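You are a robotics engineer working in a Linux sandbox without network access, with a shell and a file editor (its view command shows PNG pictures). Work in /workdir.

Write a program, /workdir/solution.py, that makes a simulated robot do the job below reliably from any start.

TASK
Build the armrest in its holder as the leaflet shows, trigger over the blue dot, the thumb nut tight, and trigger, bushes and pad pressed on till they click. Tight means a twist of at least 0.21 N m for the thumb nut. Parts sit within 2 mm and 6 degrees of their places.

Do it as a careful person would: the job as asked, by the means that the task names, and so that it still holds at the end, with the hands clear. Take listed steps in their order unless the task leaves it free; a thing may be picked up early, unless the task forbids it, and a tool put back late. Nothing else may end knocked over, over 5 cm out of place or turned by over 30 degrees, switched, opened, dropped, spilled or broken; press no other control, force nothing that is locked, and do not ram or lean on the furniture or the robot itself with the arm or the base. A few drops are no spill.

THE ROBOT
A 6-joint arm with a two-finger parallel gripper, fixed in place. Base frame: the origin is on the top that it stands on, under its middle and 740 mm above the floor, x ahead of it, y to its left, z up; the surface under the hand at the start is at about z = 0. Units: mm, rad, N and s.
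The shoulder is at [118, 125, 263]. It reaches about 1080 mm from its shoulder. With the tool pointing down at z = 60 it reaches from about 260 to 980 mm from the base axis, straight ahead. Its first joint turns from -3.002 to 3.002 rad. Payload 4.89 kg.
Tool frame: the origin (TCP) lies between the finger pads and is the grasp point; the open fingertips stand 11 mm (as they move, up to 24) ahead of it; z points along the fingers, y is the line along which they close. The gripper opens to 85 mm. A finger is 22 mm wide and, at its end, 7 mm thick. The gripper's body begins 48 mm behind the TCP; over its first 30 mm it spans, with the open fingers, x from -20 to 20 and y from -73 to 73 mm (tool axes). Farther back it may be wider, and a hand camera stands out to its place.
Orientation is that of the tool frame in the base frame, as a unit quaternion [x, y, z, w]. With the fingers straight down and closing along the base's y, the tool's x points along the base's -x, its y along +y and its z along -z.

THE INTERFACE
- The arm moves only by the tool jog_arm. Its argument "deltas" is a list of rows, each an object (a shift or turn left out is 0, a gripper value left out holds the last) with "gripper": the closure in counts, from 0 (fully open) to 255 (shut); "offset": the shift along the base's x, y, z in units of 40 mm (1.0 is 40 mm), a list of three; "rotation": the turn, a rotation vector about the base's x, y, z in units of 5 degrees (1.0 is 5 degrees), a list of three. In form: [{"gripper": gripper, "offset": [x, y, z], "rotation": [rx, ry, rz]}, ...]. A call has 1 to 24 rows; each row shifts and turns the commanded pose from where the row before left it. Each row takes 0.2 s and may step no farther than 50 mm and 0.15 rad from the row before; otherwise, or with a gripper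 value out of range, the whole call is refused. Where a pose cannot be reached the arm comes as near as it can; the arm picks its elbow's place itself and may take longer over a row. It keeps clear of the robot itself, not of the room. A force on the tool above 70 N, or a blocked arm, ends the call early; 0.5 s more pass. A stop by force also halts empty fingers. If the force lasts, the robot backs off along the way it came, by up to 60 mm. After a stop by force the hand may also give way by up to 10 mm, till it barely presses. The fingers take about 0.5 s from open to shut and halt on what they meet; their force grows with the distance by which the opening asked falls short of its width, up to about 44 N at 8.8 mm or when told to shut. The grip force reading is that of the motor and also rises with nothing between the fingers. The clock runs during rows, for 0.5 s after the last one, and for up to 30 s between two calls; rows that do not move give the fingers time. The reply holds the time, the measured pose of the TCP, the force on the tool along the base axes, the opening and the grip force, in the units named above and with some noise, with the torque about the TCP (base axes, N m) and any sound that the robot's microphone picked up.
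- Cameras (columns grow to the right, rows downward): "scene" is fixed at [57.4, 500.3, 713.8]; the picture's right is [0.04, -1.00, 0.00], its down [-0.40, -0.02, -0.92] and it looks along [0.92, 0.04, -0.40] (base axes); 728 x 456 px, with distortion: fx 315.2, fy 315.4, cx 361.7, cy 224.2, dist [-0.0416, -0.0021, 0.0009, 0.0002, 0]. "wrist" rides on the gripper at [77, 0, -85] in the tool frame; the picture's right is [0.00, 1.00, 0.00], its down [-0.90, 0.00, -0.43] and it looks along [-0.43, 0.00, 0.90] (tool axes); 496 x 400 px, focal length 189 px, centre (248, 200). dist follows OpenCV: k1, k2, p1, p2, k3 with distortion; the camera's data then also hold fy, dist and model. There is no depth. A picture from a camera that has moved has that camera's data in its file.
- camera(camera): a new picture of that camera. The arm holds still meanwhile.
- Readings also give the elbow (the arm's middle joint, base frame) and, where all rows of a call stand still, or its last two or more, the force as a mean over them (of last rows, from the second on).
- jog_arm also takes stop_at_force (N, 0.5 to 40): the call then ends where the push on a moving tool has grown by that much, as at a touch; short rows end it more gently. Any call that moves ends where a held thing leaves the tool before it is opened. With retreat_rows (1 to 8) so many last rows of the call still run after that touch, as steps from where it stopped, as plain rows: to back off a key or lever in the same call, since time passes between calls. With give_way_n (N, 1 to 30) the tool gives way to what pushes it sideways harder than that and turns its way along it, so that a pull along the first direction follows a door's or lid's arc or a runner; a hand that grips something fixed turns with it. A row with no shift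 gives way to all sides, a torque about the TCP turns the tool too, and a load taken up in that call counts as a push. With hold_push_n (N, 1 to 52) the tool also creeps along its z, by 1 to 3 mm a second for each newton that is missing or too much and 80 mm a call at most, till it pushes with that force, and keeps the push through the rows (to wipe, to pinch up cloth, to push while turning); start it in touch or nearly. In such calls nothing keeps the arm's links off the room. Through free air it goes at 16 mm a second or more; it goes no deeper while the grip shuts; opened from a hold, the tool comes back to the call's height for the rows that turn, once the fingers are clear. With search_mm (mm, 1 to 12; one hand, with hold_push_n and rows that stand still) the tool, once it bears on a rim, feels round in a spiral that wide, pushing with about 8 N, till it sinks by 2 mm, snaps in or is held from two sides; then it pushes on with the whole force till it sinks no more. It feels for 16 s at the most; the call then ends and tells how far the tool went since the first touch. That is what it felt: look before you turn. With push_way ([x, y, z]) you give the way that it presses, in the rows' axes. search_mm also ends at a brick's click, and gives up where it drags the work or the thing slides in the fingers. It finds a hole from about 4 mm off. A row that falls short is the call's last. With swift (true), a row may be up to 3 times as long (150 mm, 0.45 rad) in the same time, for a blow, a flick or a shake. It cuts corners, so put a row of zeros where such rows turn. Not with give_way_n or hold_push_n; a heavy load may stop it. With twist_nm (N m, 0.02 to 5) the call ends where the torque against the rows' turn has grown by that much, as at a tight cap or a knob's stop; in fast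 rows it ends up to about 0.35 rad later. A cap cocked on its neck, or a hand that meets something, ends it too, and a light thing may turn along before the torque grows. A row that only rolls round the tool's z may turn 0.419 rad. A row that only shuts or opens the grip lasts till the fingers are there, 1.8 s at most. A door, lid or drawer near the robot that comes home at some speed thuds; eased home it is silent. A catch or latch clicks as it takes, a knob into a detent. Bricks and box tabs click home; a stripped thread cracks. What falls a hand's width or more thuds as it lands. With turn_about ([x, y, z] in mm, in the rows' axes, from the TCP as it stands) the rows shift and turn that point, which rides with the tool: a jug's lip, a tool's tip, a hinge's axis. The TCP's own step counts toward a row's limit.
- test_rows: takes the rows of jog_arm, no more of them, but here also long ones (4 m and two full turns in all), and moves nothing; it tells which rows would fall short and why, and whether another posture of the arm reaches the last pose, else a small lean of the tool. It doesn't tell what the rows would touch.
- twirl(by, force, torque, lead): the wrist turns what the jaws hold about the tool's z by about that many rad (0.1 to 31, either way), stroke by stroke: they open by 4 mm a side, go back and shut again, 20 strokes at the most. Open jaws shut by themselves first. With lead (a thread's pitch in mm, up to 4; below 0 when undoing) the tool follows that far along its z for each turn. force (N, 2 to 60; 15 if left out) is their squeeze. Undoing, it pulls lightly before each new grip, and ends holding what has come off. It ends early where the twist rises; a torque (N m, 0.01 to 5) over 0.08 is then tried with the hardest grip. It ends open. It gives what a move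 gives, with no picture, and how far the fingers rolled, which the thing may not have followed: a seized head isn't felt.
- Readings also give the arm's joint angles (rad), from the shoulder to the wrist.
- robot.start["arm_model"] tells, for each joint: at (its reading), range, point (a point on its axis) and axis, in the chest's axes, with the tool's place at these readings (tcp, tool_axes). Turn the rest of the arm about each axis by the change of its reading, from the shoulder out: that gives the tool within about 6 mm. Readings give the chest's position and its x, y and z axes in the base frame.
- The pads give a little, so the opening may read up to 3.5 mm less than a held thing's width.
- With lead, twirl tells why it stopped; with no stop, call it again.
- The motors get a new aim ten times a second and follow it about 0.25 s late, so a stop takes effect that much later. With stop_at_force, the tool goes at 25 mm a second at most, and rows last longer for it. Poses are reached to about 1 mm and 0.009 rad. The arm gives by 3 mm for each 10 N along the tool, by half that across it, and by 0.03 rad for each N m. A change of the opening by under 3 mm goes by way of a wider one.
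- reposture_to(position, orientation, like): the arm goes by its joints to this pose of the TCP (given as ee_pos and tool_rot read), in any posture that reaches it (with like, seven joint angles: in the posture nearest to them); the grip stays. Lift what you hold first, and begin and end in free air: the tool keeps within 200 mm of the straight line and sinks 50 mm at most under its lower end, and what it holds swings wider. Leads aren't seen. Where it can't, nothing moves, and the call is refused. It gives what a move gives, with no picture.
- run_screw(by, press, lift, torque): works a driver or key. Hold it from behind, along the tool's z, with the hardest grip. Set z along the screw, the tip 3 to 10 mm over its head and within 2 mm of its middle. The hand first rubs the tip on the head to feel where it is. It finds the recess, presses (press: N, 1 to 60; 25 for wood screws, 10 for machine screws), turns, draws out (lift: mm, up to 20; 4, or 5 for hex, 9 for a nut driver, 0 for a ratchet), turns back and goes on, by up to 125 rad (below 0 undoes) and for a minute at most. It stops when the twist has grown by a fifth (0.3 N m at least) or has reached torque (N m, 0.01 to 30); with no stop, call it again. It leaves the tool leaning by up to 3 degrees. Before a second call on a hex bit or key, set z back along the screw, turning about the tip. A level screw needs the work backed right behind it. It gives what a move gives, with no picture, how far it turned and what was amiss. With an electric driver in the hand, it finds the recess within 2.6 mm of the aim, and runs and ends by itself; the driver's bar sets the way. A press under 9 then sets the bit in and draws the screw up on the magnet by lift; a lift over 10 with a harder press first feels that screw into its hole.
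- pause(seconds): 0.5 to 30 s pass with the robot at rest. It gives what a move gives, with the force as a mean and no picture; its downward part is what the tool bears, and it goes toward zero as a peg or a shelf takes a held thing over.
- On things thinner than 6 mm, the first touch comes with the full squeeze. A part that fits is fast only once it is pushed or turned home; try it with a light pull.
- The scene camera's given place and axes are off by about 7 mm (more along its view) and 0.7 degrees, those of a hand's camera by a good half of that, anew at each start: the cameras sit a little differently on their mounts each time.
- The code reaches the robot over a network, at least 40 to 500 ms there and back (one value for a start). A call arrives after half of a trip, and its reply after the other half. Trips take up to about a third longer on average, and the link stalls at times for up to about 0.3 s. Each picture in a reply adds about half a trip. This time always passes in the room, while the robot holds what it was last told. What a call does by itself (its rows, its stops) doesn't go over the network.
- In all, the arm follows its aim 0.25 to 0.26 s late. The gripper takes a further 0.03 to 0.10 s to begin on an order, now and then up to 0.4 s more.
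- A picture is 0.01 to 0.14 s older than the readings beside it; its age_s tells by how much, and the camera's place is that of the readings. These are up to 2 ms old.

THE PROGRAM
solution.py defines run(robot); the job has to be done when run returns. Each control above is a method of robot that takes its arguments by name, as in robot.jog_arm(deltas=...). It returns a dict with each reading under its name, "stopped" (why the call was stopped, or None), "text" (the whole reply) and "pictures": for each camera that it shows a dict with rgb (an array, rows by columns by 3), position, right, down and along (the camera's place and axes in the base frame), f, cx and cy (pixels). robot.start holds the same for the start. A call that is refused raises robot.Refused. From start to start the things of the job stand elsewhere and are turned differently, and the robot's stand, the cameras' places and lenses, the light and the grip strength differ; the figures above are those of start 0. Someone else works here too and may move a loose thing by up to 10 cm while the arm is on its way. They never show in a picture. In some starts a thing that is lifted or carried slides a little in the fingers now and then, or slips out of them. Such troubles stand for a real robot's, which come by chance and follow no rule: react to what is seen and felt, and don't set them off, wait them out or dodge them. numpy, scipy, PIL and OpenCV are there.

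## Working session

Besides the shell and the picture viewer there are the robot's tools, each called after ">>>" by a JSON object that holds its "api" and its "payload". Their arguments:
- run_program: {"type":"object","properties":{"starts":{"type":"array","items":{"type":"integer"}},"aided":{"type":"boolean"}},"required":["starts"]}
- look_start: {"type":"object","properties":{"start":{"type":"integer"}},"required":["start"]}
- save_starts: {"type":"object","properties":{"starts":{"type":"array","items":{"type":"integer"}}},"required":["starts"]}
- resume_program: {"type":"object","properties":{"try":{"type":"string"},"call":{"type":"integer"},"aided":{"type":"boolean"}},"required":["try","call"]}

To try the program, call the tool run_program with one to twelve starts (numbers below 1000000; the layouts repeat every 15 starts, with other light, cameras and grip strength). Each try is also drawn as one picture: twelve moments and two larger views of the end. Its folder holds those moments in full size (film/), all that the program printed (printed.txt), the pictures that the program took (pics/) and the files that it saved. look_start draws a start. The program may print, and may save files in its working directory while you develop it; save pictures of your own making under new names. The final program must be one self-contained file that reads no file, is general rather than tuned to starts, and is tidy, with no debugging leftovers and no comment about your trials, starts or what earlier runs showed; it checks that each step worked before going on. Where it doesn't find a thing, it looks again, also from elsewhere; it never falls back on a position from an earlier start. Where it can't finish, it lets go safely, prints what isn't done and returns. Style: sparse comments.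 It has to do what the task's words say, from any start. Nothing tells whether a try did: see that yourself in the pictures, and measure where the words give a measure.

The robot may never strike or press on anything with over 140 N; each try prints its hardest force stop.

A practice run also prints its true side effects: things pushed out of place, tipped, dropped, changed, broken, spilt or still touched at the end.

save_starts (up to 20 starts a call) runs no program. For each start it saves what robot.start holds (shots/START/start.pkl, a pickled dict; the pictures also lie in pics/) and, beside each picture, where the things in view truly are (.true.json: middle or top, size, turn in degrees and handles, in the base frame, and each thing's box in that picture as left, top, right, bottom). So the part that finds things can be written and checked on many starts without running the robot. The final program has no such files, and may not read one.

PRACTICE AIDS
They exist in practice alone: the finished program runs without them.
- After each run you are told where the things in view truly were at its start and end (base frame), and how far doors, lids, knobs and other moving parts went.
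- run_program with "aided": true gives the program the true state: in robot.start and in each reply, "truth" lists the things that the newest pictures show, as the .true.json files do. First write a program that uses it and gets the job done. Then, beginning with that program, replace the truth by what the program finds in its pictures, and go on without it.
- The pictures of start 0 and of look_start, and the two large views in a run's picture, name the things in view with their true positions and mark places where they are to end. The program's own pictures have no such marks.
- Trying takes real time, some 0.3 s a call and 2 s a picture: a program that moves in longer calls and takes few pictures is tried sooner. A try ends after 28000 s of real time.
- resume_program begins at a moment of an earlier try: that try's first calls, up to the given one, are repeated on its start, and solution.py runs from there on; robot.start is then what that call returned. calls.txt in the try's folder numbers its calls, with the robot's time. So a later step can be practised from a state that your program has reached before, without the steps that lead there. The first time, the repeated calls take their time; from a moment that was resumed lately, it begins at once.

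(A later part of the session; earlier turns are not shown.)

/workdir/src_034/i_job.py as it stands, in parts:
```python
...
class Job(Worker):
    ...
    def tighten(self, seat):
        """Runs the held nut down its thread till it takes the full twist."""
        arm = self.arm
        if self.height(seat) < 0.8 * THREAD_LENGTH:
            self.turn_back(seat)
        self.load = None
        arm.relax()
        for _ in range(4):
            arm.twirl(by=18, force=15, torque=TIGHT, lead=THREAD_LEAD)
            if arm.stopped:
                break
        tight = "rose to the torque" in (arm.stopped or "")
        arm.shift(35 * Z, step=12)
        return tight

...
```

```bash
cd /workdir; f=runs/035_start115/log.txt; a=$(grep -n "checkpoint thumb nut" $f | head -1 | cut -d: -f1); b=$(grep -n "checkpoint pad bush" $f | head -1 | cut -d: -f1); sed -n "${a},${b}p" $f | grep -v "camera\|< search\|look_around\|< follow" | grep -v "^#[0-9]*  [0-9]*r d=[^{]*-> [^|]*| $" | cut -c1-230 | head -190
```

```text
==== checkpoint thumb nut after call 595  cpu 49
> try_step seat(thumb nut,0)
  > study <thumb nut [755.94, 10.52, 4.31] up[0.3, -23.4]+ yaw82.1>
    < recognise [4] <thumb nut [754.95, 9.53, 4.45] up[-0.3, -19.6]+ yaw103.1> support 0.71 cpu4
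  < study [4]  cpu4
  < plan_build Plan(c1.3 w28 pt[0, 0, 6] tcp[0.0, 0.0, 26.0] lean20/0 open46.0/46.0 goal[808.32, 60.41, 156.63] up[-0.3, 0.2]+ yaw-0.3)  cpu0
  > take <thumb nut [754.95, 9.53, 4.45] up[-0.3, -19.6]+ yaw103.1> Plan(c1.3 w28 pt[0, 0, 6] tcp[0.0, 0.0, 26.0] lean20/0 open46.0/46.0 goal[808.32, 60.41, 156.63] up[-0.3, 0.2]+ yaw-0.3) [4]
#607  1r d=[0.0, 0.0, 0.0] g117  -> t1139.1 p[754.0, -10.7, 62.6] F[0.2, 0.3, -0.4] w45.9 gf0.1  | mean force: [0.12, 0.16, -0.06]
#610  6r d=[0.7, 10.3, -25.9] g117 {'stop_at_force': 6} -> t1142.1 p[754.9, 1.9, 32.2] F[-0.4, 0.4, -1.3] w45.9 gf0.0  | 
#614  1r d=[0.0, 0.0, 0.0] g255  -> t1146.3 p[753.8, 1.0, 27.7] F[0.0, 0.6, -0.1] w26.9 gf21.6  | mean force: [0.22, 0.06, -0.11]
#615  2r d=[0.0, 0.0, 0.0] g255  -> t1147.3 p[753.8, 1.0, 27.7] F[-0.3, 0.7, -0.1] w26.9 gf22.2  | mean force: [0.03, 0.21, -0.28]
  < take None  cpu0
  > comes_free 25.00
#616  4r d=[0.0, 0.0, 25.0] g255 {'stop_at_force': 20} -> t1149.0 p[754.2, 0.4, 52.5] F[-0.3, 0.5, -0.6] w26.9 gf22.2  | 
  < comes_free True  cpu0
  > draw_in 
  < draw_in None  cpu0
  > insert seat(thumb nut,0)
    < check_load View held [-0.99, -0.02, 25.41] up[-0.4, -0.0]- yaw-180.0 nominal [0.0, 0.0, 26.0] up[0.0, 0.0]- yaw180.0 support 0.59 cpu0
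    < check_load View held [-0.92, -0.02, 25.42] up[-0.8, -0.0]- yaw-180.0 nominal [0.0, 0.0, 26.0] up[0.0, 0.0]- yaw180.0 support 0.59 cpu0
    > feel_in seat(thumb nut,0) -0.00
      < height 17.44  cpu0
#624  5r d=[0.0, 0.0, -16.2] g255 {'stop_at_force': 4} -> t1160.2 p[806.1, 59.8, 192.6] F[-0.1, -0.5, -0.4] w26.9 gf21.7 STOP stopped in row 4: the force on the tool changed by as much as was aske | 
      < height 10.64  cpu0
      < height 10.64  cpu0
      < height 10.64  cpu0
#625  2r d=[0.0, 0.0, 0.0] g255 {'hold_push_n': 8, 'search_mm': 3, 'push_way': [0, 0, -1]} -> t1177.6 p[803.7, 60.3, 192.4] F[0.9, -0.3, 7.4] w26.9 gf22.0  | mean force: [-0.77, 0.05, 7.34] | the tool went since the first touch: [
      < height 10.45  cpu0
#626  3r d=[0.0, 0.0, 2.4] g255  -> t1178.8 p[803.2, 59.6, 192.1] F[0.2, 1.2, 4.7] w26.9 gf21.7  | mean force: [0.72, 0.32, 4.46]
#627  3r d=[0.0, 0.0, 1.5] g255  -> t1180.0 p[803.3, 59.7, 192.1] F[0.0, 0.8, 3.7] w26.9 gf22.1  | mean force: [-0.01, 0.28, 3.11]
#628  3r d=[0.0, 0.0, 1.0] g255  -> t1181.2 p[803.3, 59.6, 193.1] F[0.0, 0.3, -1.1] w26.9 gf21.8  | mean force: [-0.43, -0.16, -0.53]
      < height 11.14  cpu0
#629  3r d=[0.0, 0.0, -10.7] g255 {'stop_at_force': 4} -> t1182.2 p[803.3, 59.8, 192.3] F[0.5, -0.5, 0.1] w26.9 gf21.4 STOP stopped in row 2: the force on the tool changed by as much as was aske | 
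      < height 10.34  cpu0
      < height 10.34  cpu0
      < height 10.34  cpu0
#630  2r d=[0.0, 0.0, 0.0] g255 {'hold_push_n': 14, 'search_mm': 3, 'push_way': [0, 0, -1]} -> t1199.5 p[801.3, 59.2, 192.1] F[1.9, 0.5, 6.5] w26.9 gf21.7  | mean force: [-1.17, -0.01, 7.39] | the tool went since the first touch: 
      < height 10.15  cpu0
#631  3r d=[0.0, 0.0, 2.4] g255  -> t1200.7 p[800.4, 59.8, 192.3] F[0.0, 0.2, 3.0] w26.9 gf21.8  | mean force: [0.64, -0.03, 2.51]
#632  3r d=[0.0, 0.0, 0.8] g255  -> t1201.9 p[800.4, 59.8, 192.3] F[0.4, -0.4, 2.5] w26.9 gf22.1  | mean force: [0.47, -0.14, 2.6]
#633  3r d=[0.0, 0.0, 0.9] g255  -> t1203.2 p[800.3, 59.8, 192.4] F[-0.6, -0.6, 0.6] w26.9 gf22.0  | mean force: [-0.08, 0.19, 0.54]
      < height 10.43  cpu0
#634  3r d=[0.0, 0.0, -9.6] g255 {'stop_at_force': 4} -> t1204.3 p[800.3, 59.8, 192.4] F[0.3, 0.1, 1.0] w26.9 gf22.2 STOP stopped in row 3: the force on the tool changed by as much as was aske | 
      < height 10.43  cpu0
      < height 10.43  cpu0
      < height 10.43  cpu0
    < feel_in False  cpu0
    < height 10.43  cpu0
    < check_load View held [-0.98, -0.04, 25.39] up[-0.6, -0.0]- yaw-180.0 nominal [0.0, 0.0, 26.0] up[0.0, 0.0]- yaw180.0 support 0.62 cpu0
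    < check_load View held [-0.97, -0.05, 25.35] up[-0.5, -0.0]- yaw-180.0 nominal [0.0, 0.0, 26.0] up[0.0, 0.0]- yaw180.0 support 0.57 cpu0
    > feel_in seat(thumb nut,0) -0.00
      < height 15.92  cpu0
#643  4r d=[0.0, 0.0, -14.7] g255 {'stop_at_force': 4} -> t1212.2 p[806.5, 59.8, 192.3] F[-0.3, -0.2, 0.0] w26.9 gf21.5 STOP stopped in row 4: the force on the tool changed by as much as was aske | 
      < height 10.42  cpu0
      < height 10.42  cpu0
      < height 10.42  cpu0
#644  2r d=[0.0, 0.0, 0.0] g255 {'hold_push_n': 8, 'search_mm': 3, 'push_way': [0, 0, -1]} -> t1229.4 p[804.3, 60.9, 192.4] F[2.3, 0.3, 7.4] w26.9 gf21.5  | mean force: [-0.4, -0.09, 7.42] | the tool went since the first touch: [-
      < height 10.53  cpu0
#645  3r d=[0.0, 0.0, 2.4] g255  -> t1230.6 p[803.4, 61.0, 192.4] F[0.3, 0.7, 3.3] w26.9 gf22.1  | mean force: [0.86, -0.59, 2.71]
#646  3r d=[0.0, 0.0, 0.9] g255  -> t1231.8 p[802.5, 60.6, 192.1] F[0.4, 0.6, 0.2] w26.9 gf21.5  | mean force: [0.24, 0.18, 0.49]
      < height 10.22  cpu0
#647  3r d=[0.0, 0.0, -9.0] g255 {'stop_at_force': 4} -> t1232.9 p[802.5, 60.5, 192.1] F[0.2, 0.1, 0.9] w26.9 gf21.6 STOP stopped in row 2: the force on the tool changed by as much as was aske | 
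      < height 10.22  cpu0
      < height 10.22  cpu0
      < height 10.22  cpu0
#648  2r d=[0.0, 0.0, 0.0] g255 {'hold_push_n': 14, 'search_mm': 3, 'push_way': [0, 0, -1]} -> t1250.2 p[801.6, 58.7, 192.1] F[0.8, 0.5, 7.5] w26.9 gf21.8  | mean force: [-1.16, -0.02, 7.47] | the tool went since the first touch: 
      < height 10.22  cpu0
#649  3r d=[0.0, 0.0, 2.5] g255  -> t1251.4 p[801.1, 58.5, 192.2] F[0.8, 0.1, 1.5] w26.9 gf21.9  | mean force: [0.57, 0.18, 2.38]
      < height 10.32  cpu0
#650  3r d=[0.0, 0.0, -9.2] g255 {'stop_at_force': 4} -> t1252.5 p[800.9, 58.3, 192.1] F[0.6, 0.0, 1.1] w26.9 gf22.2 STOP stopped in row 2: the force on the tool changed by as much as was aske | 
      < height 10.21  cpu0
      < height 10.21  cpu0
      < height 10.21  cpu0
    < feel_in False  cpu0
    < height 10.21  cpu0
    < check_load View held [-0.99, -0.06, 25.35] up[-0.0, -0.0]- yaw-180.0 nominal [0.0, 0.0, 26.0] up[0.0, 0.0]- yaw180.0 support 0.59 cpu0
    < check_load View held [-0.99, -0.07, 25.32] up[0.0, -0.0]- yaw-180.0 nominal [0.0, 0.0, 26.0] up[0.0, 0.0]- yaw180.0 support 0.56 cpu0
    > feel_in seat(thumb nut,0) -0.00
      < height 16.26  cpu0
#659  4r d=[0.0, 0.0, -15.1] g255 {'stop_at_force': 4} -> t1260.7 p[807.3, 60.7, 192.2] F[0.0, 0.4, -1.0] w26.9 gf22.1 STOP stopped in row 4: the force on the tool changed by as much as was aske | 
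      < height 10.36  cpu0
      < height 10.36  cpu0
      < height 10.36  cpu0
#660  2r d=[0.0, 0.0, 0.0] g255 {'hold_push_n': 8, 'search_mm': 3, 'push_way': [0, 0, -1]} -> t1277.9 p[809.8, 62.1, 186.7] F[-1.7, -1.1, 9.0] w26.6 gf21.6  | mean force: [1.2, -0.33, 7.25] | the tool went since the first touch: [
      < height 4.86  cpu0
    < feel_in True  cpu0
  < insert None  cpu2
  > tighten seat(thumb nut,0)
    < height 4.86  cpu0
    > turn_back seat(thumb nut,0)
#661  3r d=[0.0, 0.0, 2.4] g255  -> t1279.1 p[809.3, 61.4, 186.6] F[0.6, -0.3, 2.4] w26.6 gf22.2  | mean force: [0.53, -0.3, 3.17]
#662  3r d=[0.0, 0.0, 1.0] g255  -> t1280.3 p[809.1, 61.8, 186.7] F[2.1, -0.5, 2.8] w26.6 gf21.7  | mean force: [1.24, -0.37, 2.86]
#663  3r d=[0.0, 0.0, 0.9] g255  -> t1281.6 p[809.2, 61.7, 186.8] F[0.6, -0.5, 0.2] w26.6 gf21.3  | mean force: [0.58, -0.33, 0.88]
      < height 4.96  cpu0
      > comes_free 31.74
#664  4r d=[0.0, 0.0, 31.7] g255 {'stop_at_force': 20} -> t1283.5 p[808.6, 62.9, 217.8] F[0.6, -0.4, -1.4] w26.6 gf21.5  | 
#665  4r d=[0.0, 0.0, 0.0] g255  -> t1284.9 p[808.7, 62.9, 217.8] F[0.5, 0.2, -0.4] w26.6 gf21.4  | mean force: [0.06, 0.04, -0.52]
      < comes_free True  cpu0
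    ! turn_back SETBACK the thumb nut does not catch
  ! tighten SETBACK the thumb nut does not catch
! try_step SETBACK the thumb nut does not catch
> recover 
  > put_down [422.0, 364.0, 12.4] up[0.0, 0.0]- yaw28.1
    < check_load View held [-1.03, -0.05, 10.61] up[0.4, 0.0]+ yaw-180.0 nominal [0.0, 0.0, 26.0] up[0.0, 0.0]- yaw180.0 support 0.68 cpu0
#669  5r d=[0.0, 0.0, -15.0] g255 {'stop_at_force': 4} -> t1292.5 p[420.5, 363.6, 23.9] F[0.8, -0.7, 0.2] w26.6 gf21.5 STOP stopped in row 5: the force on the tool changed by as much as was aske | 
    > let_go 
#670  1r d=[0.0, 0.0, 0.0] g117  -> t1293.5 p[420.5, 363.6, 23.8] F[0.0, 0.9, 0.4] w46.1 gf0.1  | mean force: [0.29, -0.03, 0.26]
    < let_go None  cpu0
  < put_down None  cpu0
< recover None  cpu0
> try_step seat(thumb nut,0)
  > undone <thumb nut [422.35, 363.75, 13.32] up[0.0, 0.1]- yaw28.2> seat(thumb nut,0)
    > sits <washer [810.45, 60.32, 155.38] up[-0.7, 0.3]+ yaw0.1> seat(washer,0)
#672  1r d=[0.0, 0.0, 0.0] g0  -> t1296.0 p[420.7, 363.9, 58.6] F[0.3, -0.1, 0.2] w85.2 gf0.1  | mean force: [-0.16, 0.1, -0.1]
    < sits True <washer [810.1, 60.37, 154.91] up[-0.4, -0.0]+ yaw0.1> off[1.3, 0.4, 0.6] support 0.47 cpu0
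  < undone False  cpu0
  > study <thumb nut [422.35, 363.75, 13.32] up[0.0, 0.1]- yaw28.2>
    < recognise [2] <thumb nut [421.5, 363.65, 11.9] up[0.0, 0.0]- yaw91.4> support 0.77 cpu1
  < study [2]  cpu1
  < plan_build None  cpu0
  > clear_way <thumb nut [421.5, 363.65, 11.9] up[0.0, 0.0]- yaw91.4> [809.0, 60.3, 156.6] function
  < clear_way False  cpu0
  > set_aside <thumb nut [421.5, 363.65, 11.9] up[0.0, 0.0]- yaw91.4> [2]
    < plan_aside Plan(c16.8 w28 pt[0, 0, 6] tcp[-12.0, 0.0, -13.8] lean45/45 open46.0/46.0 goal[476.31, 361.93, 14.41] up[53.8, 19.6]+ yaw-43.4)  cpu2
    > take <thumb nut [421.5, 363.65, 11.9] up[0.0, 0.0]- yaw91.4> Plan(c16.8 w28 pt[0, 0, 6] tcp[-12.0, 0.0, -13.8] lean45/45 open46.0/46.0 goal[476.31, 361.93, 14.41] up[53.8, 19.6]+ yaw-43.4) [2]
#682  1r d=[0.0, 0.0, 0.0] g117  -> t1323.5 p[457.6, 375.0, 51.1] F[-0.7, -0.2, 0.3] w45.9 gf0.1  | mean force: [-0.04, -0.21, 0.02]
#685  6r d=[-18.5, -5.6, -19.7] g117 {'stop_at_force': 6} -> t1326.6 p[432.6, 368.1, 27.3] F[0.5, -0.3, 0.4] w45.9 gf0.0  | 
#689  1r d=[0.0, 0.0, 0.0] g255  -> t1330.3 p[432.3, 367.1, 25.7] F[-1.2, 0.2, 3.4] w27.3 gf21.7  | mean force: [-0.36, -0.63, 1.6]
#690  2r d=[0.0, 0.0, 0.0] g255  -> t1331.3 p[432.4, 367.1, 25.7] F[0.2, -0.6, 3.0] w27.3 gf22.0  | mean force: [-0.54, -0.41, 3.24]
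    < take None  cpu0
    > comes_free 25.00
#691  4r d=[0.0, 0.0, 25.0] g255 {'stop_at_force': 20} -> t1332.9 p[432.4, 367.9, 50.6] F[0.6, 0.7, -0.8] w27.3 gf21.9  | 
    < comes_free True  cpu0
    > draw_in 
    < draw_in None  cpu0
    > put_down [476.31, 361.93, 14.41] up[53.8, 19.6]+ yaw-43.4
      < check_load View held [-0.57, -0.01, 17.74] up[-40.1, 0.0]+ yaw0.0 nominal [-1.26, 0.0, 18.26] up[-40.5, 0.0]+ yaw0.0 support 0.61 cpu0
#695  5r d=[0.0, 0.0, -15.0] g255 {'stop_at_force': 4} -> t1341.7 p[463.6, 358.2, 26.0] F[-0.2, 0.1, -0.2] w27.3 gf21.6 STOP stopped in row 5: the force on the tool changed by as much as was aske | 
      > let_go 
#696  1r d=[0.0, 0.0, 0.0] g117  -> t1342.7 p[463.6, 358.2, 26.0] F[-0.3, -0.2, 0.0] w45.8 gf0.1  | mean force: [0.26, 0.09, -0.17]
      < let_go None  cpu0
    < put_down None  cpu0
  < set_aside True  cpu2
< try_step None  cpu4
> try_step seat(thumb nut,0)
  > study <thumb nut [476.73, 362.41, 14.04] up[53.7, 19.9]+ yaw48.0>
#698  1r d=[0.0, 0.0, 0.0] g0  -> t1344.9 p[440.2, 349.0, 49.3] F[-0.4, 0.6, 0.2] w84.7 gf0.1  | mean force: [-0.13, -0.08, 0.04]
    < recognise [4] <thumb nut [476.85, 364.36, 13.17] up[53.8, 19.8]+ yaw111.0> support 0.70 cpu2
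  < study [4]  cpu2
  < plan_build None  cpu0
  > clear_way <thumb nut [476.85, 364.36, 13.17] up[53.8, 19.8]+ yaw111.0> [808.8, 60.0, 156.6] function
  < clear_way False  cpu0
  > set_aside <thumb nut [476.85, 364.36, 13.17] up[53.8, 19.8]+ yaw111.0> [4]
    < plan_aside Plan(c6.4 w28 pt[0, 0, 6] tcp[-12.0, 0.0, 25.8] lean45/45 open46.0/46.0 goal[482.0, 364.0, 0.3] up[-0.0, -0.0]+ yaw20.0)  cpu0
    > take <thumb nut [476.85, 364.36, 13.17] up[53.8, 19.8]+ yaw111.0> Plan(c6.4 w28 pt[0, 0, 6] tcp[-12.0, 0.0, 25.8] lean45/45 open46.0/46.0 goal[482.0, 364.0, 0.3] up[-0.0, -0.0]+ yaw20.0) [4]
#709  1r d=[0.0, 0.0, 0.0] g117  -> t1370.1 p[524.7, 381.8, 50.9] F[0.6, -0.9, -0.1] w46.1 gf0.0  | mean force: [0.17, -0.22, -0.07]
#712  6r d=[-18.9, -6.6, -19.8] g117 {'stop_at_force': 6} -> t1373.1 p[499.8, 374.7, 24.9] F[0.1, -0.4, 0.3] w46.1 gf0.0  | 
#716  1r d=[0.0, 0.0, 0.0] g255  -> t1377.0 p[499.9, 373.1, 26.2] F[0.0, 0.4, 3.1] w27.8 gf21.7  | mean force: [-0.09, -0.41, 1.68]
#717  2r d=[0.0, 0.0, 0.0] g255  -> t1378.0 p[500.0, 373.2, 26.2] F[-0.7, -0.3, 2.4] w27.8 gf21.6  | mean force: [-0.1, -0.35, 2.98]
    < take None  cpu0
    > comes_free 25.00
#718  4r d=[0.0, 0.0, 25.0] g255 {'stop_at_force': 20} -> t1379.7 p[500.2, 372.7, 50.9] F[-0.2, 0.2, -0.7] w27.8 gf21.8  | 
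    < comes_free True  cpu0
    > draw_in 
    < draw_in None  cpu0
    > put_down [482.0, 364.0, 0.3] up[-0.0, -0.0]+ yaw20.0
      < check_load View held [9.06, -0.0, 27.26] up[-40.5, -0.0]- yaw180.0 nominal [9.74, 0.0, 26.74] up[-40.5, 0.0]- yaw180.0 support 0.68 cpu0
#722  5r d=[0.0, 0.0, -15.0] g255 {'stop_at_force': 4} -> t1388.6 p[468.1, 361.3, 26.0] F[0.0, 0.2, 0.3] w27.6 gf21.6 STOP stopped in row 5: the force on the tool changed by as much as was aske | 
      > let_go 
#723  1r d=[0.0, 0.0, 0.0] g117  -> t1389.6 p[468.1, 361.4, 26.0] F[0.3, -0.2, 0.8] w45.7 gf0.1  | mean force: [-0.26, -0.04, 0.33]
      < let_go None  cpu0
    < put_down None  cpu0
  < set_aside True  cpu1
< try_step None  cpu3
> try_step seat(thumb nut,0)
  > study <thumb nut [481.14, 365.36, 0.42] up[-0.3, 0.1]+ yaw20.1>
#725  1r d=[0.0, 0.0, 0.0] g0  -> t1391.8 p[444.4, 352.2, 49.9] F[0.3, 0.0, -0.5] w84.9 gf0.0  | mean force: [0.16, 0.24, -0.05]
    < recognise [2] <thumb nut [481.42, 366.03, -1.1] up[-1.2, -1.0]+ yaw90.7> support 0.78 cpu1
  < study [2]  cpu1
  < plan_build Plan(c0.1 w28 pt[0, 0, 6] tcp[0.0, 0.0, 26.0] lean2/0 open46.0/46.0 goal[808.77, 60.01, 156.59] up[-0.4, 0.1]+ yaw0.1)  cpu0
  > take <thumb nut [481.42, 366.03, -1.1] up[-1.2, -1.0]+ yaw90.7> Plan(c0.1 w28 pt[0, 0, 6] tcp[0.0, 0.0, 26.0] lean2/0 open46.0/46.0 goal[808.77, 60.01, 156.59] up[-0.4, 0.1]+ yaw0.1) [2]
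#731  1r d=[0.0, 0.0, 0.0] g117  -> t1405.8 p[478.3, 366.6, 60.8] F[0.7, 0.0, 0.1] w46.2 gf0.0  | mean force: [-0.05, -0.09, -0.15]
#734  6r d=[-0.2, 0.6, -27.8] g117 {'stop_at_force': 6} -> t1408.9 p[479.4, 364.6, 26.8] F[-0.4, -0.5, 0.0] w46.2 gf0.0  | 
#738  1r d=[0.0, 0.0, 0.0] g255  -> t1412.6 p[480.5, 366.2, 24.8] F[0.5, 0.4, 0.3] w27.5 gf21.9  | mean force: [-0.26, 0.35, 0.01]
#739  2r d=[0.0, 0.0, 0.0] g255  -> t1413.7 p[480.5, 366.1, 24.8] F[-0.1, 0.8, 0.2] w27.5 gf21.7  | mean force: [0.15, 0.19, 0.14]
  < take None  cpu0
  > comes_free 25.00
#740  4r d=[0.0, 0.0, 25.0] g255 {'stop_at_force': 20} -> t1415.3 p[479.9, 365.4, 49.4] F[0.0, -0.1, -0.4] w27.5 gf21.4  | 
  < comes_free True  cpu0
  > draw_in 
```

```bash
cd /workdir; for f in runs/02[4-9]*/log.txt runs/03*/log.txt; do awk -v n=$(dirname $f | cut -d/ -f2) '/> tighten/{t=1;h="";next} t&&/< height/&&h==""{h=$3} t&&/(<|!) tighten/{print n,h,$1,$3,$4,$5,$6,$7,$8; t=0}' $f; done | awk '{print $2,$3,$4,$1}' | sort -n | awk '{printf "%s %s %s %s; ", $1,$2,$3,$4}' | fold -w 200; echo
```

```text
-0.96 ! SETBACK 035_start115; < False cpu0 027_start45; < False cpu0 027_start45; < False cpu0 027_start45; < False cpu0 027_start45; < False cpu0 027_start45; < False cpu0 027_start45; < False cpu0 0
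27_start45; < False cpu0 027_start45; < False cpu0 027_start45; < False cpu0 027_start45; < False cpu0 027_start45; < False cpu0 027_start45; < False cpu0 027_start45; < False cpu0 027_start45; < Fals
e cpu0 027_start45; < False cpu0 027_start45; < False cpu0 027_start45; < False cpu0 027_start45; < False cpu0 027_start45; < False cpu0 027_start45; < False cpu0 027_start45; < False cpu0 027_start45
; < False cpu0 027_start45; < False cpu0 027_start45; < False cpu0 027_start45; < False cpu1 027_start45; < False cpu1 027_start45; < False cpu1 027_start45; < False cpu1 027_start45; < False cpu1 027
_start45; < True cpu0 026_start34; < True cpu0 026_start35; < True cpu0 026_start36; < True cpu0 026_start39; < True cpu0 027_start42; < True cpu0 027_start43; < True cpu0 027_start44; < True cpu0 027
_start46; < the twist 025_start38; 0.09 < True 031_start63; 0.12 < True 029_start56; 0.42 ! SETBACK 028_start45; 0.69 < True 032_start76; 0.85 < True 032_start78; 0.92 ! SETBACK 031_start65; 1.20 ! SE
TBACK 029_start62; 1.26 ! SETBACK 033_start105; 1.73 < True 033_start53; 3.01 < True 031_start70; 3.34 ! SETBACK 028_start45; 4.58 < False 028_start45; 4.86 ! SETBACK 035_start115; 6.66 < True 033_sta
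rt94; 6.87 < True 032_start71; 6.91 < True 031_start61; 6.94 < True 031_start64; 7.02 < False 032_start78; 7.02 < True 032_start81; 7.03 < True 033_start88; 7.07 < True 031_start65; 7.08 < True 032_st
art90; 7.13 < False 029_start56; 7.22 < True 033_start84; 7.27 < True 031_start69; 7.34 < False 033_start53; 7.38 < True 035_start115; 7.39 < True 029_start59; 7.41 < True 028_start45; 7.41 < True 031
_start67; 7.43 < True 032_start79; 7.43 < True 033_start85; 7.45 < True 029_start58; 7.46 < True 033_start87; 7.51 < True 033_start50; 7.59 < True 032_start74; 7.62 < False 031_start63; 7.64 < True 03
1_start68; 7.64 < True 033_start96; 7.66 < True 033_start105; 7.68 < False 032_start76; 7.73 < True 029_start55; 7.73 < True 032_start72; 7.77 < True 032_start73; 7.79 < True 029_start51; 7.81 < True 
031_start66; 7.84 < False 031_start70; 8.06 < True 029_start54; 8.07 < True 029_start62; 8.22 < True 033_start92; 8.88 < True 033_start93; 
```

```bash
cd /workdir; f=runs/035_start115/log.txt; a=$(grep -n "^#740 " $f | head -1 | cut -d: -f1); b=$(grep -n "checkpoint pad bush" $f | head -1 | cut -d: -f1); sed -n "${a},${b}p" $f | grep "height\|SETBACK\|twirl\|check_load\|tighten\|search_mm\|sits\|feel_in" | uniq | cut -c1-260 | head -80
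```

```text
    < check_load View held [0.28, 0.01, 25.74] up[0.4, 0.0]- yaw180.0 nominal [0.0, 0.0, 26.0] up[0.0, 0.0]- yaw180.0 support 0.57 cpu0
    < check_load View held [0.21, 0.02, 25.74] up[0.5, 0.0]- yaw-180.0 nominal [0.0, 0.0, 26.0] up[0.0, 0.0]- yaw180.0 support 0.65 cpu0
    > feel_in seat(thumb nut,0) 0.00
      < height 16.64  cpu0
      < height 10.74  cpu0
#749  2r d=[0.0, 0.0, 0.0] g255 {'hold_push_n': 8, 'search_mm': 3, 'push_way': [0, 0, -1]} -> t1443.7 p[806.4, 60.3, 181.3] F[2.6, -0.6, 6.4] w26.3 gf22.0  | mean force: [0.74, -0.03, 7.06] | the tool went since the first touch: [-2.4, 0.2, -0.4]
      < height -0.96  cpu0
    < feel_in True  cpu0
  > tighten seat(thumb nut,0)
    < height -0.96  cpu0
      < height -0.66  cpu0
    ! turn_back SETBACK the thumb nut does not catch
  ! tighten SETBACK the thumb nut does not catch
! try_step SETBACK the thumb nut does not catch
    < check_load View held [-0.3, 0.01, 13.23] up[-0.4, -0.0]+ yaw-180.0 nominal [0.0, 0.0, 26.0] up[0.0, 0.0]- yaw180.0 support 0.67 cpu0
    > sits <washer [810.24, 60.7, 154.88] up[-0.5, -0.0]+ yaw-0.1> seat(washer,0)
    < sits True <washer [811.13, 59.56, 153.34] up[-0.9, 0.6]+ yaw-0.2> off[0.7, 0.0, -1.0] support 0.45 cpu0
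      < check_load View held [-1.04, -0.03, 18.13] up[-40.2, 0.0]+ yaw0.0 nominal [-1.26, 0.0, 18.26] up[-40.5, 0.0]+ yaw0.0 support 0.54 cpu0
      < check_load View held [9.51, -0.0, 27.52] up[-40.4, -0.0]- yaw-180.0 nominal [9.74, 0.0, 26.74] up[-40.5, 0.0]- yaw180.0 support 0.66 cpu0
  ! insert SETBACK the thumb nut slipped out of the fingers
! try_step SETBACK the thumb nut slipped out of the fingers
    > sits <washer [811.13, 59.56, 153.34] up[-0.9, 0.6]+ yaw-0.2> seat(washer,0)
    < sits True <washer [811.19, 59.55, 154.1] up[-1.1, 0.3]+ yaw0.1> off[0.8, -0.0, -0.3] support 0.49 cpu0
    < check_load View held [0.53, 0.01, 25.95] up[0.0, 0.0]- yaw-180.0 nominal [0.0, 0.0, 26.0] up[0.0, 0.0]- yaw180.0 support 0.52 cpu0
    < check_load View held [0.5, 0.01, 25.99] up[0.4, 0.0]- yaw180.0 nominal [0.0, 0.0, 26.0] up[0.0, 0.0]- yaw180.0 support 0.64 cpu0
    > feel_in seat(thumb nut,0) 0.00
      < height 17.18  cpu0
      < height 7.38  cpu0
    < feel_in True  cpu0
  > tighten seat(thumb nut,0)
    < height 7.38  cpu0
#866 twirl  {'by': 18, 'force': 15, 'torque': 0.3, 'lead': 1.25} -> t1692.2 p[810.6, 59.5, 186.9] F[0.0, -0.3, 0.1] w42.0 gf0.0  | mean force: [0.06, 0.02, -0.04] | fingers rolled: 17.994 | strokes: 7
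#867 twirl  {'by': 18, 'force': 15, 'torque': 0.3, 'lead': 1.25} -> t1761.0 p[812.0, 58.6, 184.4] F[-0.2, -0.6, 0.2] w41.0 gf0.1  | mean force: [-0.06, -0.07, 0.07] | fingers rolled: 17.994 | strokes: 7
#868 twirl  {'by': 18, 'force': 15, 'torque': 0.3, 'lead': 1.25} -> t1784.8 p[812.6, 59.3, 184.4] F[-0.3, -0.1, -0.4] w41.8 gf0.0 STOP the twist at the wrist rose to the torque asked for | mean force: [-0.01, 0.0, -0.05] | fingers rolled: 2.164 | strokes: 3 | 
  < tighten True  cpu0
  > sits <thumb nut [811.47, 59.74, 164.04] up[-0.2, 0.4]+ yaw0.1> seat(thumb nut,0)
  < sits True <thumb nut [811.36, 59.77, 157.08] up[-0.4, -1.2]+ yaw0.8> off[0.9, 0.4, 0.4] support 0.71 cpu0
```

```bash
cd /workdir; f=runs/028_start45/log.txt; grep -n "height\|SETBACK\|twirl\|tighten\|search_mm\|sits\|feel_in\|stop_at_force': 4\|checkpoint" $f | sed -n '1,/checkpoint pad bush/p' | uniq -f1 | cut -c1-210 | head -70; grep -n "def feel_in" -A18 runs/028_start45/solution.py
```

```text
2:==== checkpoint thumb nut after call 494  cpu 1
38:    > feel_in seat(thumb nut,0) 0.00
39:      < height 16.78  cpu0
40:#517  4r d=[0.0, 0.0, -14.3] g255 {'stop_at_force': 4} -> t972.3 p[809.5, 160.8, 187.7] F[0.4, 0.6, -1.2] w27.4 gf27.0  | 
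41:      < height 4.58  cpu0
43:    < feel_in True  cpu0
45:  > tighten seat(thumb nut,0)
46:    < height 4.58  cpu0
47:#518 twirl  {'by': 18, 'force': 15, 'torque': 0.3, 'lead': 1.25} -> t1032.6 p[808.3, 160.1, 190.1] F[-0.4, -0.3, 0.1] w41.9 gf0.0  | mean force: [0.04, 0.1, -0.21] | fingers rolled: 17.994 | strokes: 7
48:#519 twirl  {'by': 18, 'force': 15, 'torque': 0.3, 'lead': 1.25} -> t1070.8 p[809.7, 157.2, 193.7] F[0.6, 0.0, -0.3] w0.0 gf16.5 STOP the grip shut on nothing | mean force: [0.37, -0.51, 1.43] | fingers roll
50:  < tighten False  cpu0
51:  > sits <thumb nut [808.87, 160.71, 161.68] up[0.4, -0.4]+ yaw-0.2> seat(thumb nut,0)
59:  < sits True <thumb nut [808.78, 160.73, 157.05] up[0.0, -1.7]+ yaw0.7> off[-0.0, 1.3, -0.1] support 0.78 cpu0
84:  > tighten seat(thumb nut,0)
85:    < height 0.42  cpu0
88:  ! tighten SETBACK the thumb nut does not catch
89:! try_step SETBACK the thumb nut does not catch
96:#545  5r d=[0.0, 0.0, -15.0] g255 {'stop_at_force': 4} -> t1114.5 p[451.5, 434.7, 31.2] F[-0.5, 0.5, 0.0] w27.5 gf26.3 STOP stopped in row 5: the force on the tool changed by as much as was aske | 
137:#568  5r d=[0.0, 0.0, -15.0] g255 {'stop_at_force': 4} -> t1154.7 p[445.9, 423.4, 28.2] F[-0.8, -0.9, 0.1] w28.0 gf26.9 STOP stopped in row 5: the force on the tool changed by as much as was aske | 
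180:#592  5r d=[0.0, 0.0, -15.0] g255 {'stop_at_force': 4} -> t1195.0 p[443.4, 425.5, 29.9] F[0.5, -0.2, 0.2] w28.0 gf26.5 STOP stopped in row 5: the force on the tool changed by as much as was aske | 
224:    > feel_in seat(thumb nut,0) -0.00
225:      < height 17.21  cpu0
226:#618  4r d=[0.0, 0.0, -14.7] g255 {'stop_at_force': 4} -> t1235.9 p[811.0, 160.4, 191.0] F[0.5, -0.9, 0.5] w27.1 gf26.7 STOP stopped in row 4: the force on the tool changed by as much as was aske | 
227:      < height 7.41  cpu0
229:    < feel_in True  cpu0
231:  > tighten seat(thumb nut,0)
232:    < height 7.41  cpu0
233:#619 twirl  {'by': 18, 'force': 15, 'torque': 0.3, 'lead': 1.25} -> t1297.8 p[808.8, 160.4, 189.1] F[-0.4, 0.1, -0.3] w41.2 gf0.1  | mean force: [0.25, -0.06, -0.13] | fingers rolled: 17.994 | strokes: 7
234:#620 twirl  {'by': 18, 'force': 15, 'torque': 0.3, 'lead': 1.25} -> t1357.2 p[808.9, 160.4, 188.1] F[0.9, 0.8, 0.0] w41.1 gf0.0  | mean force: [0.35, -0.05, 0.19] | fingers rolled: 16.057 | strokes: 6
235:#621 twirl  {'by': 18, 'force': 15, 'torque': 0.3, 'lead': 1.25} -> t1433.3 p[808.9, 160.3, 186.4] F[-0.4, 0.2, 1.0] w40.4 gf0.0 STOP the twist at the wrist rose to the torque asked for | mean force: [-0.23
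237:  < tighten True  cpu0
238:  > sits <thumb nut [809.45, 160.34, 164.54] up[0.0, -0.6]+ yaw0.2> seat(thumb nut,0)
246:  < sits False <thumb nut [808.86, 159.95, 154.48] up[0.8, -0.8]+ yaw0.6> off[0.1, 0.0, -2.7] support 0.67 cpu0
283:    > feel_in seat(thumb nut,0) -0.00
284:      < height 15.94  cpu0
285:#650  4r d=[0.0, 0.0, -13.5] g255 {'stop_at_force': 4} -> t1472.1 p[808.5, 159.6, 188.7] F[0.7, 0.3, -2.2] w27.4 gf27.0  | 
286:      < height 3.34  cpu0
288:    < feel_in True  cpu0
290:  > tighten seat(thumb nut,0)
291:    < height 3.34  cpu0
294:  ! tighten SETBACK the thumb nut does not catch
295:! try_step SETBACK the thumb nut does not catch
301:  ! put_down SETBACK the thumb nut slipped out of the fingers
370:  ! seek SETBACK the thumb nut is not to be found
371:! try_step SETBACK the thumb nut is not to be found
444:  ! seek SETBACK the thumb nut is not to be found
445:! try_step SETBACK the thumb nut is not to be found
512:  ! seek SETBACK the thumb nut is not to be found
513:! try_step SETBACK the thumb nut is not to be found
581:  ! seek SETBACK the thumb nut is not to be found
582:! try_step SETBACK the thumb nut is not to be found
650:  ! seek SETBACK the thumb nut is not to be found
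651:! try_step SETBACK the thumb nut is not to be found
719:  ! seek SETBACK the thumb nut is not to be found
720:! try_step SETBACK the thumb nut is not to be found
783:  ! seek SETBACK the thumb nut is not to be found
784:! try_step SETBACK the thumb nut is not to be found
852:  ! seek SETBACK the thumb nut is not to be found
853:! try_step SETBACK the thumb nut is not to be found
2221:    def feel_in(self, seat, target):
2222-        """Lowers the held part to this height over its seat, feeling for the hole if it meets a rim."""
2223-        arm, down = self.arm, [0, 0, -1]
2224-        stop = THREAD_LENGTH * (seat.kind is NUT)
2225-        enough = min(stop + seat.drop + 2.5, seat.entry - 2.5)
2226-        for push in (8, 14, None):
2227-            arm.shift(-Z * (self.height(seat) - (target or 0.7 * stop - 2)), step=4, stop_at_force=4)
2228-            if enough < self.height(seat) < seat.entry - 3:
2229-                self.check_load()
2230-            if self.height(seat) < enough:
2231-                return True
2232-            if self.height(seat) > seat.entry + 3 or push is None:
2233-                return False
2234-            arm.rest(2, hold_push_n=max(push, seat.press), search_mm=3, push_way=down)
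2235-            if self.height(seat) < enough:
2236-                return True
2237-            arm.relax()
2238-
2239-    def insert(self, seat):
```

```bash
cd /workdir; sed -i 's/if self.height(seat) < 0.8 \* THREAD_LENGTH:/if self.height(seat) < 0.65 * THREAD_LENGTH:/' src/i_job.py; dev/mk.sh; python3 -c "import solution; print('ok')"; awk 'length>120' solution.py | wc -l; diff solution.py dev/final_034.py; cp solution.py dev/final_036.py; rm -rf src_036; cp -r src src_036
```

```text
ok
0
1905c1905
<     for heading in range(0, 360, 15):
---
>     for heading in range(0, 360, 30):
1912,1913c1912
<             half = (spots @ side).max()
<             aside = share * (half if half > 28 else 9)
---
>             aside = share * (spots @ side).max()
1915c1914
<             if len(front):
---
>             if len(front) and (share == 0 or abs(aside) > 20):
1922c1921
<     leans = [np.zeros(3)] + [turn(Z * a * DEG) @ X * lean * DEG for a in range(0, 360, 45) for lean in (25, 50, 65)]
---
>     leans = [np.zeros(3)] + [turn(Z * a * DEG) @ X * lean * DEG for a in range(0, 360, 45) for lean in (25, 50)]
2516c2515
<         if self.height(seat) < 0.65 * THREAD_LENGTH:
---
>         if self.height(seat) < 0.8 * THREAD_LENGTH:
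```

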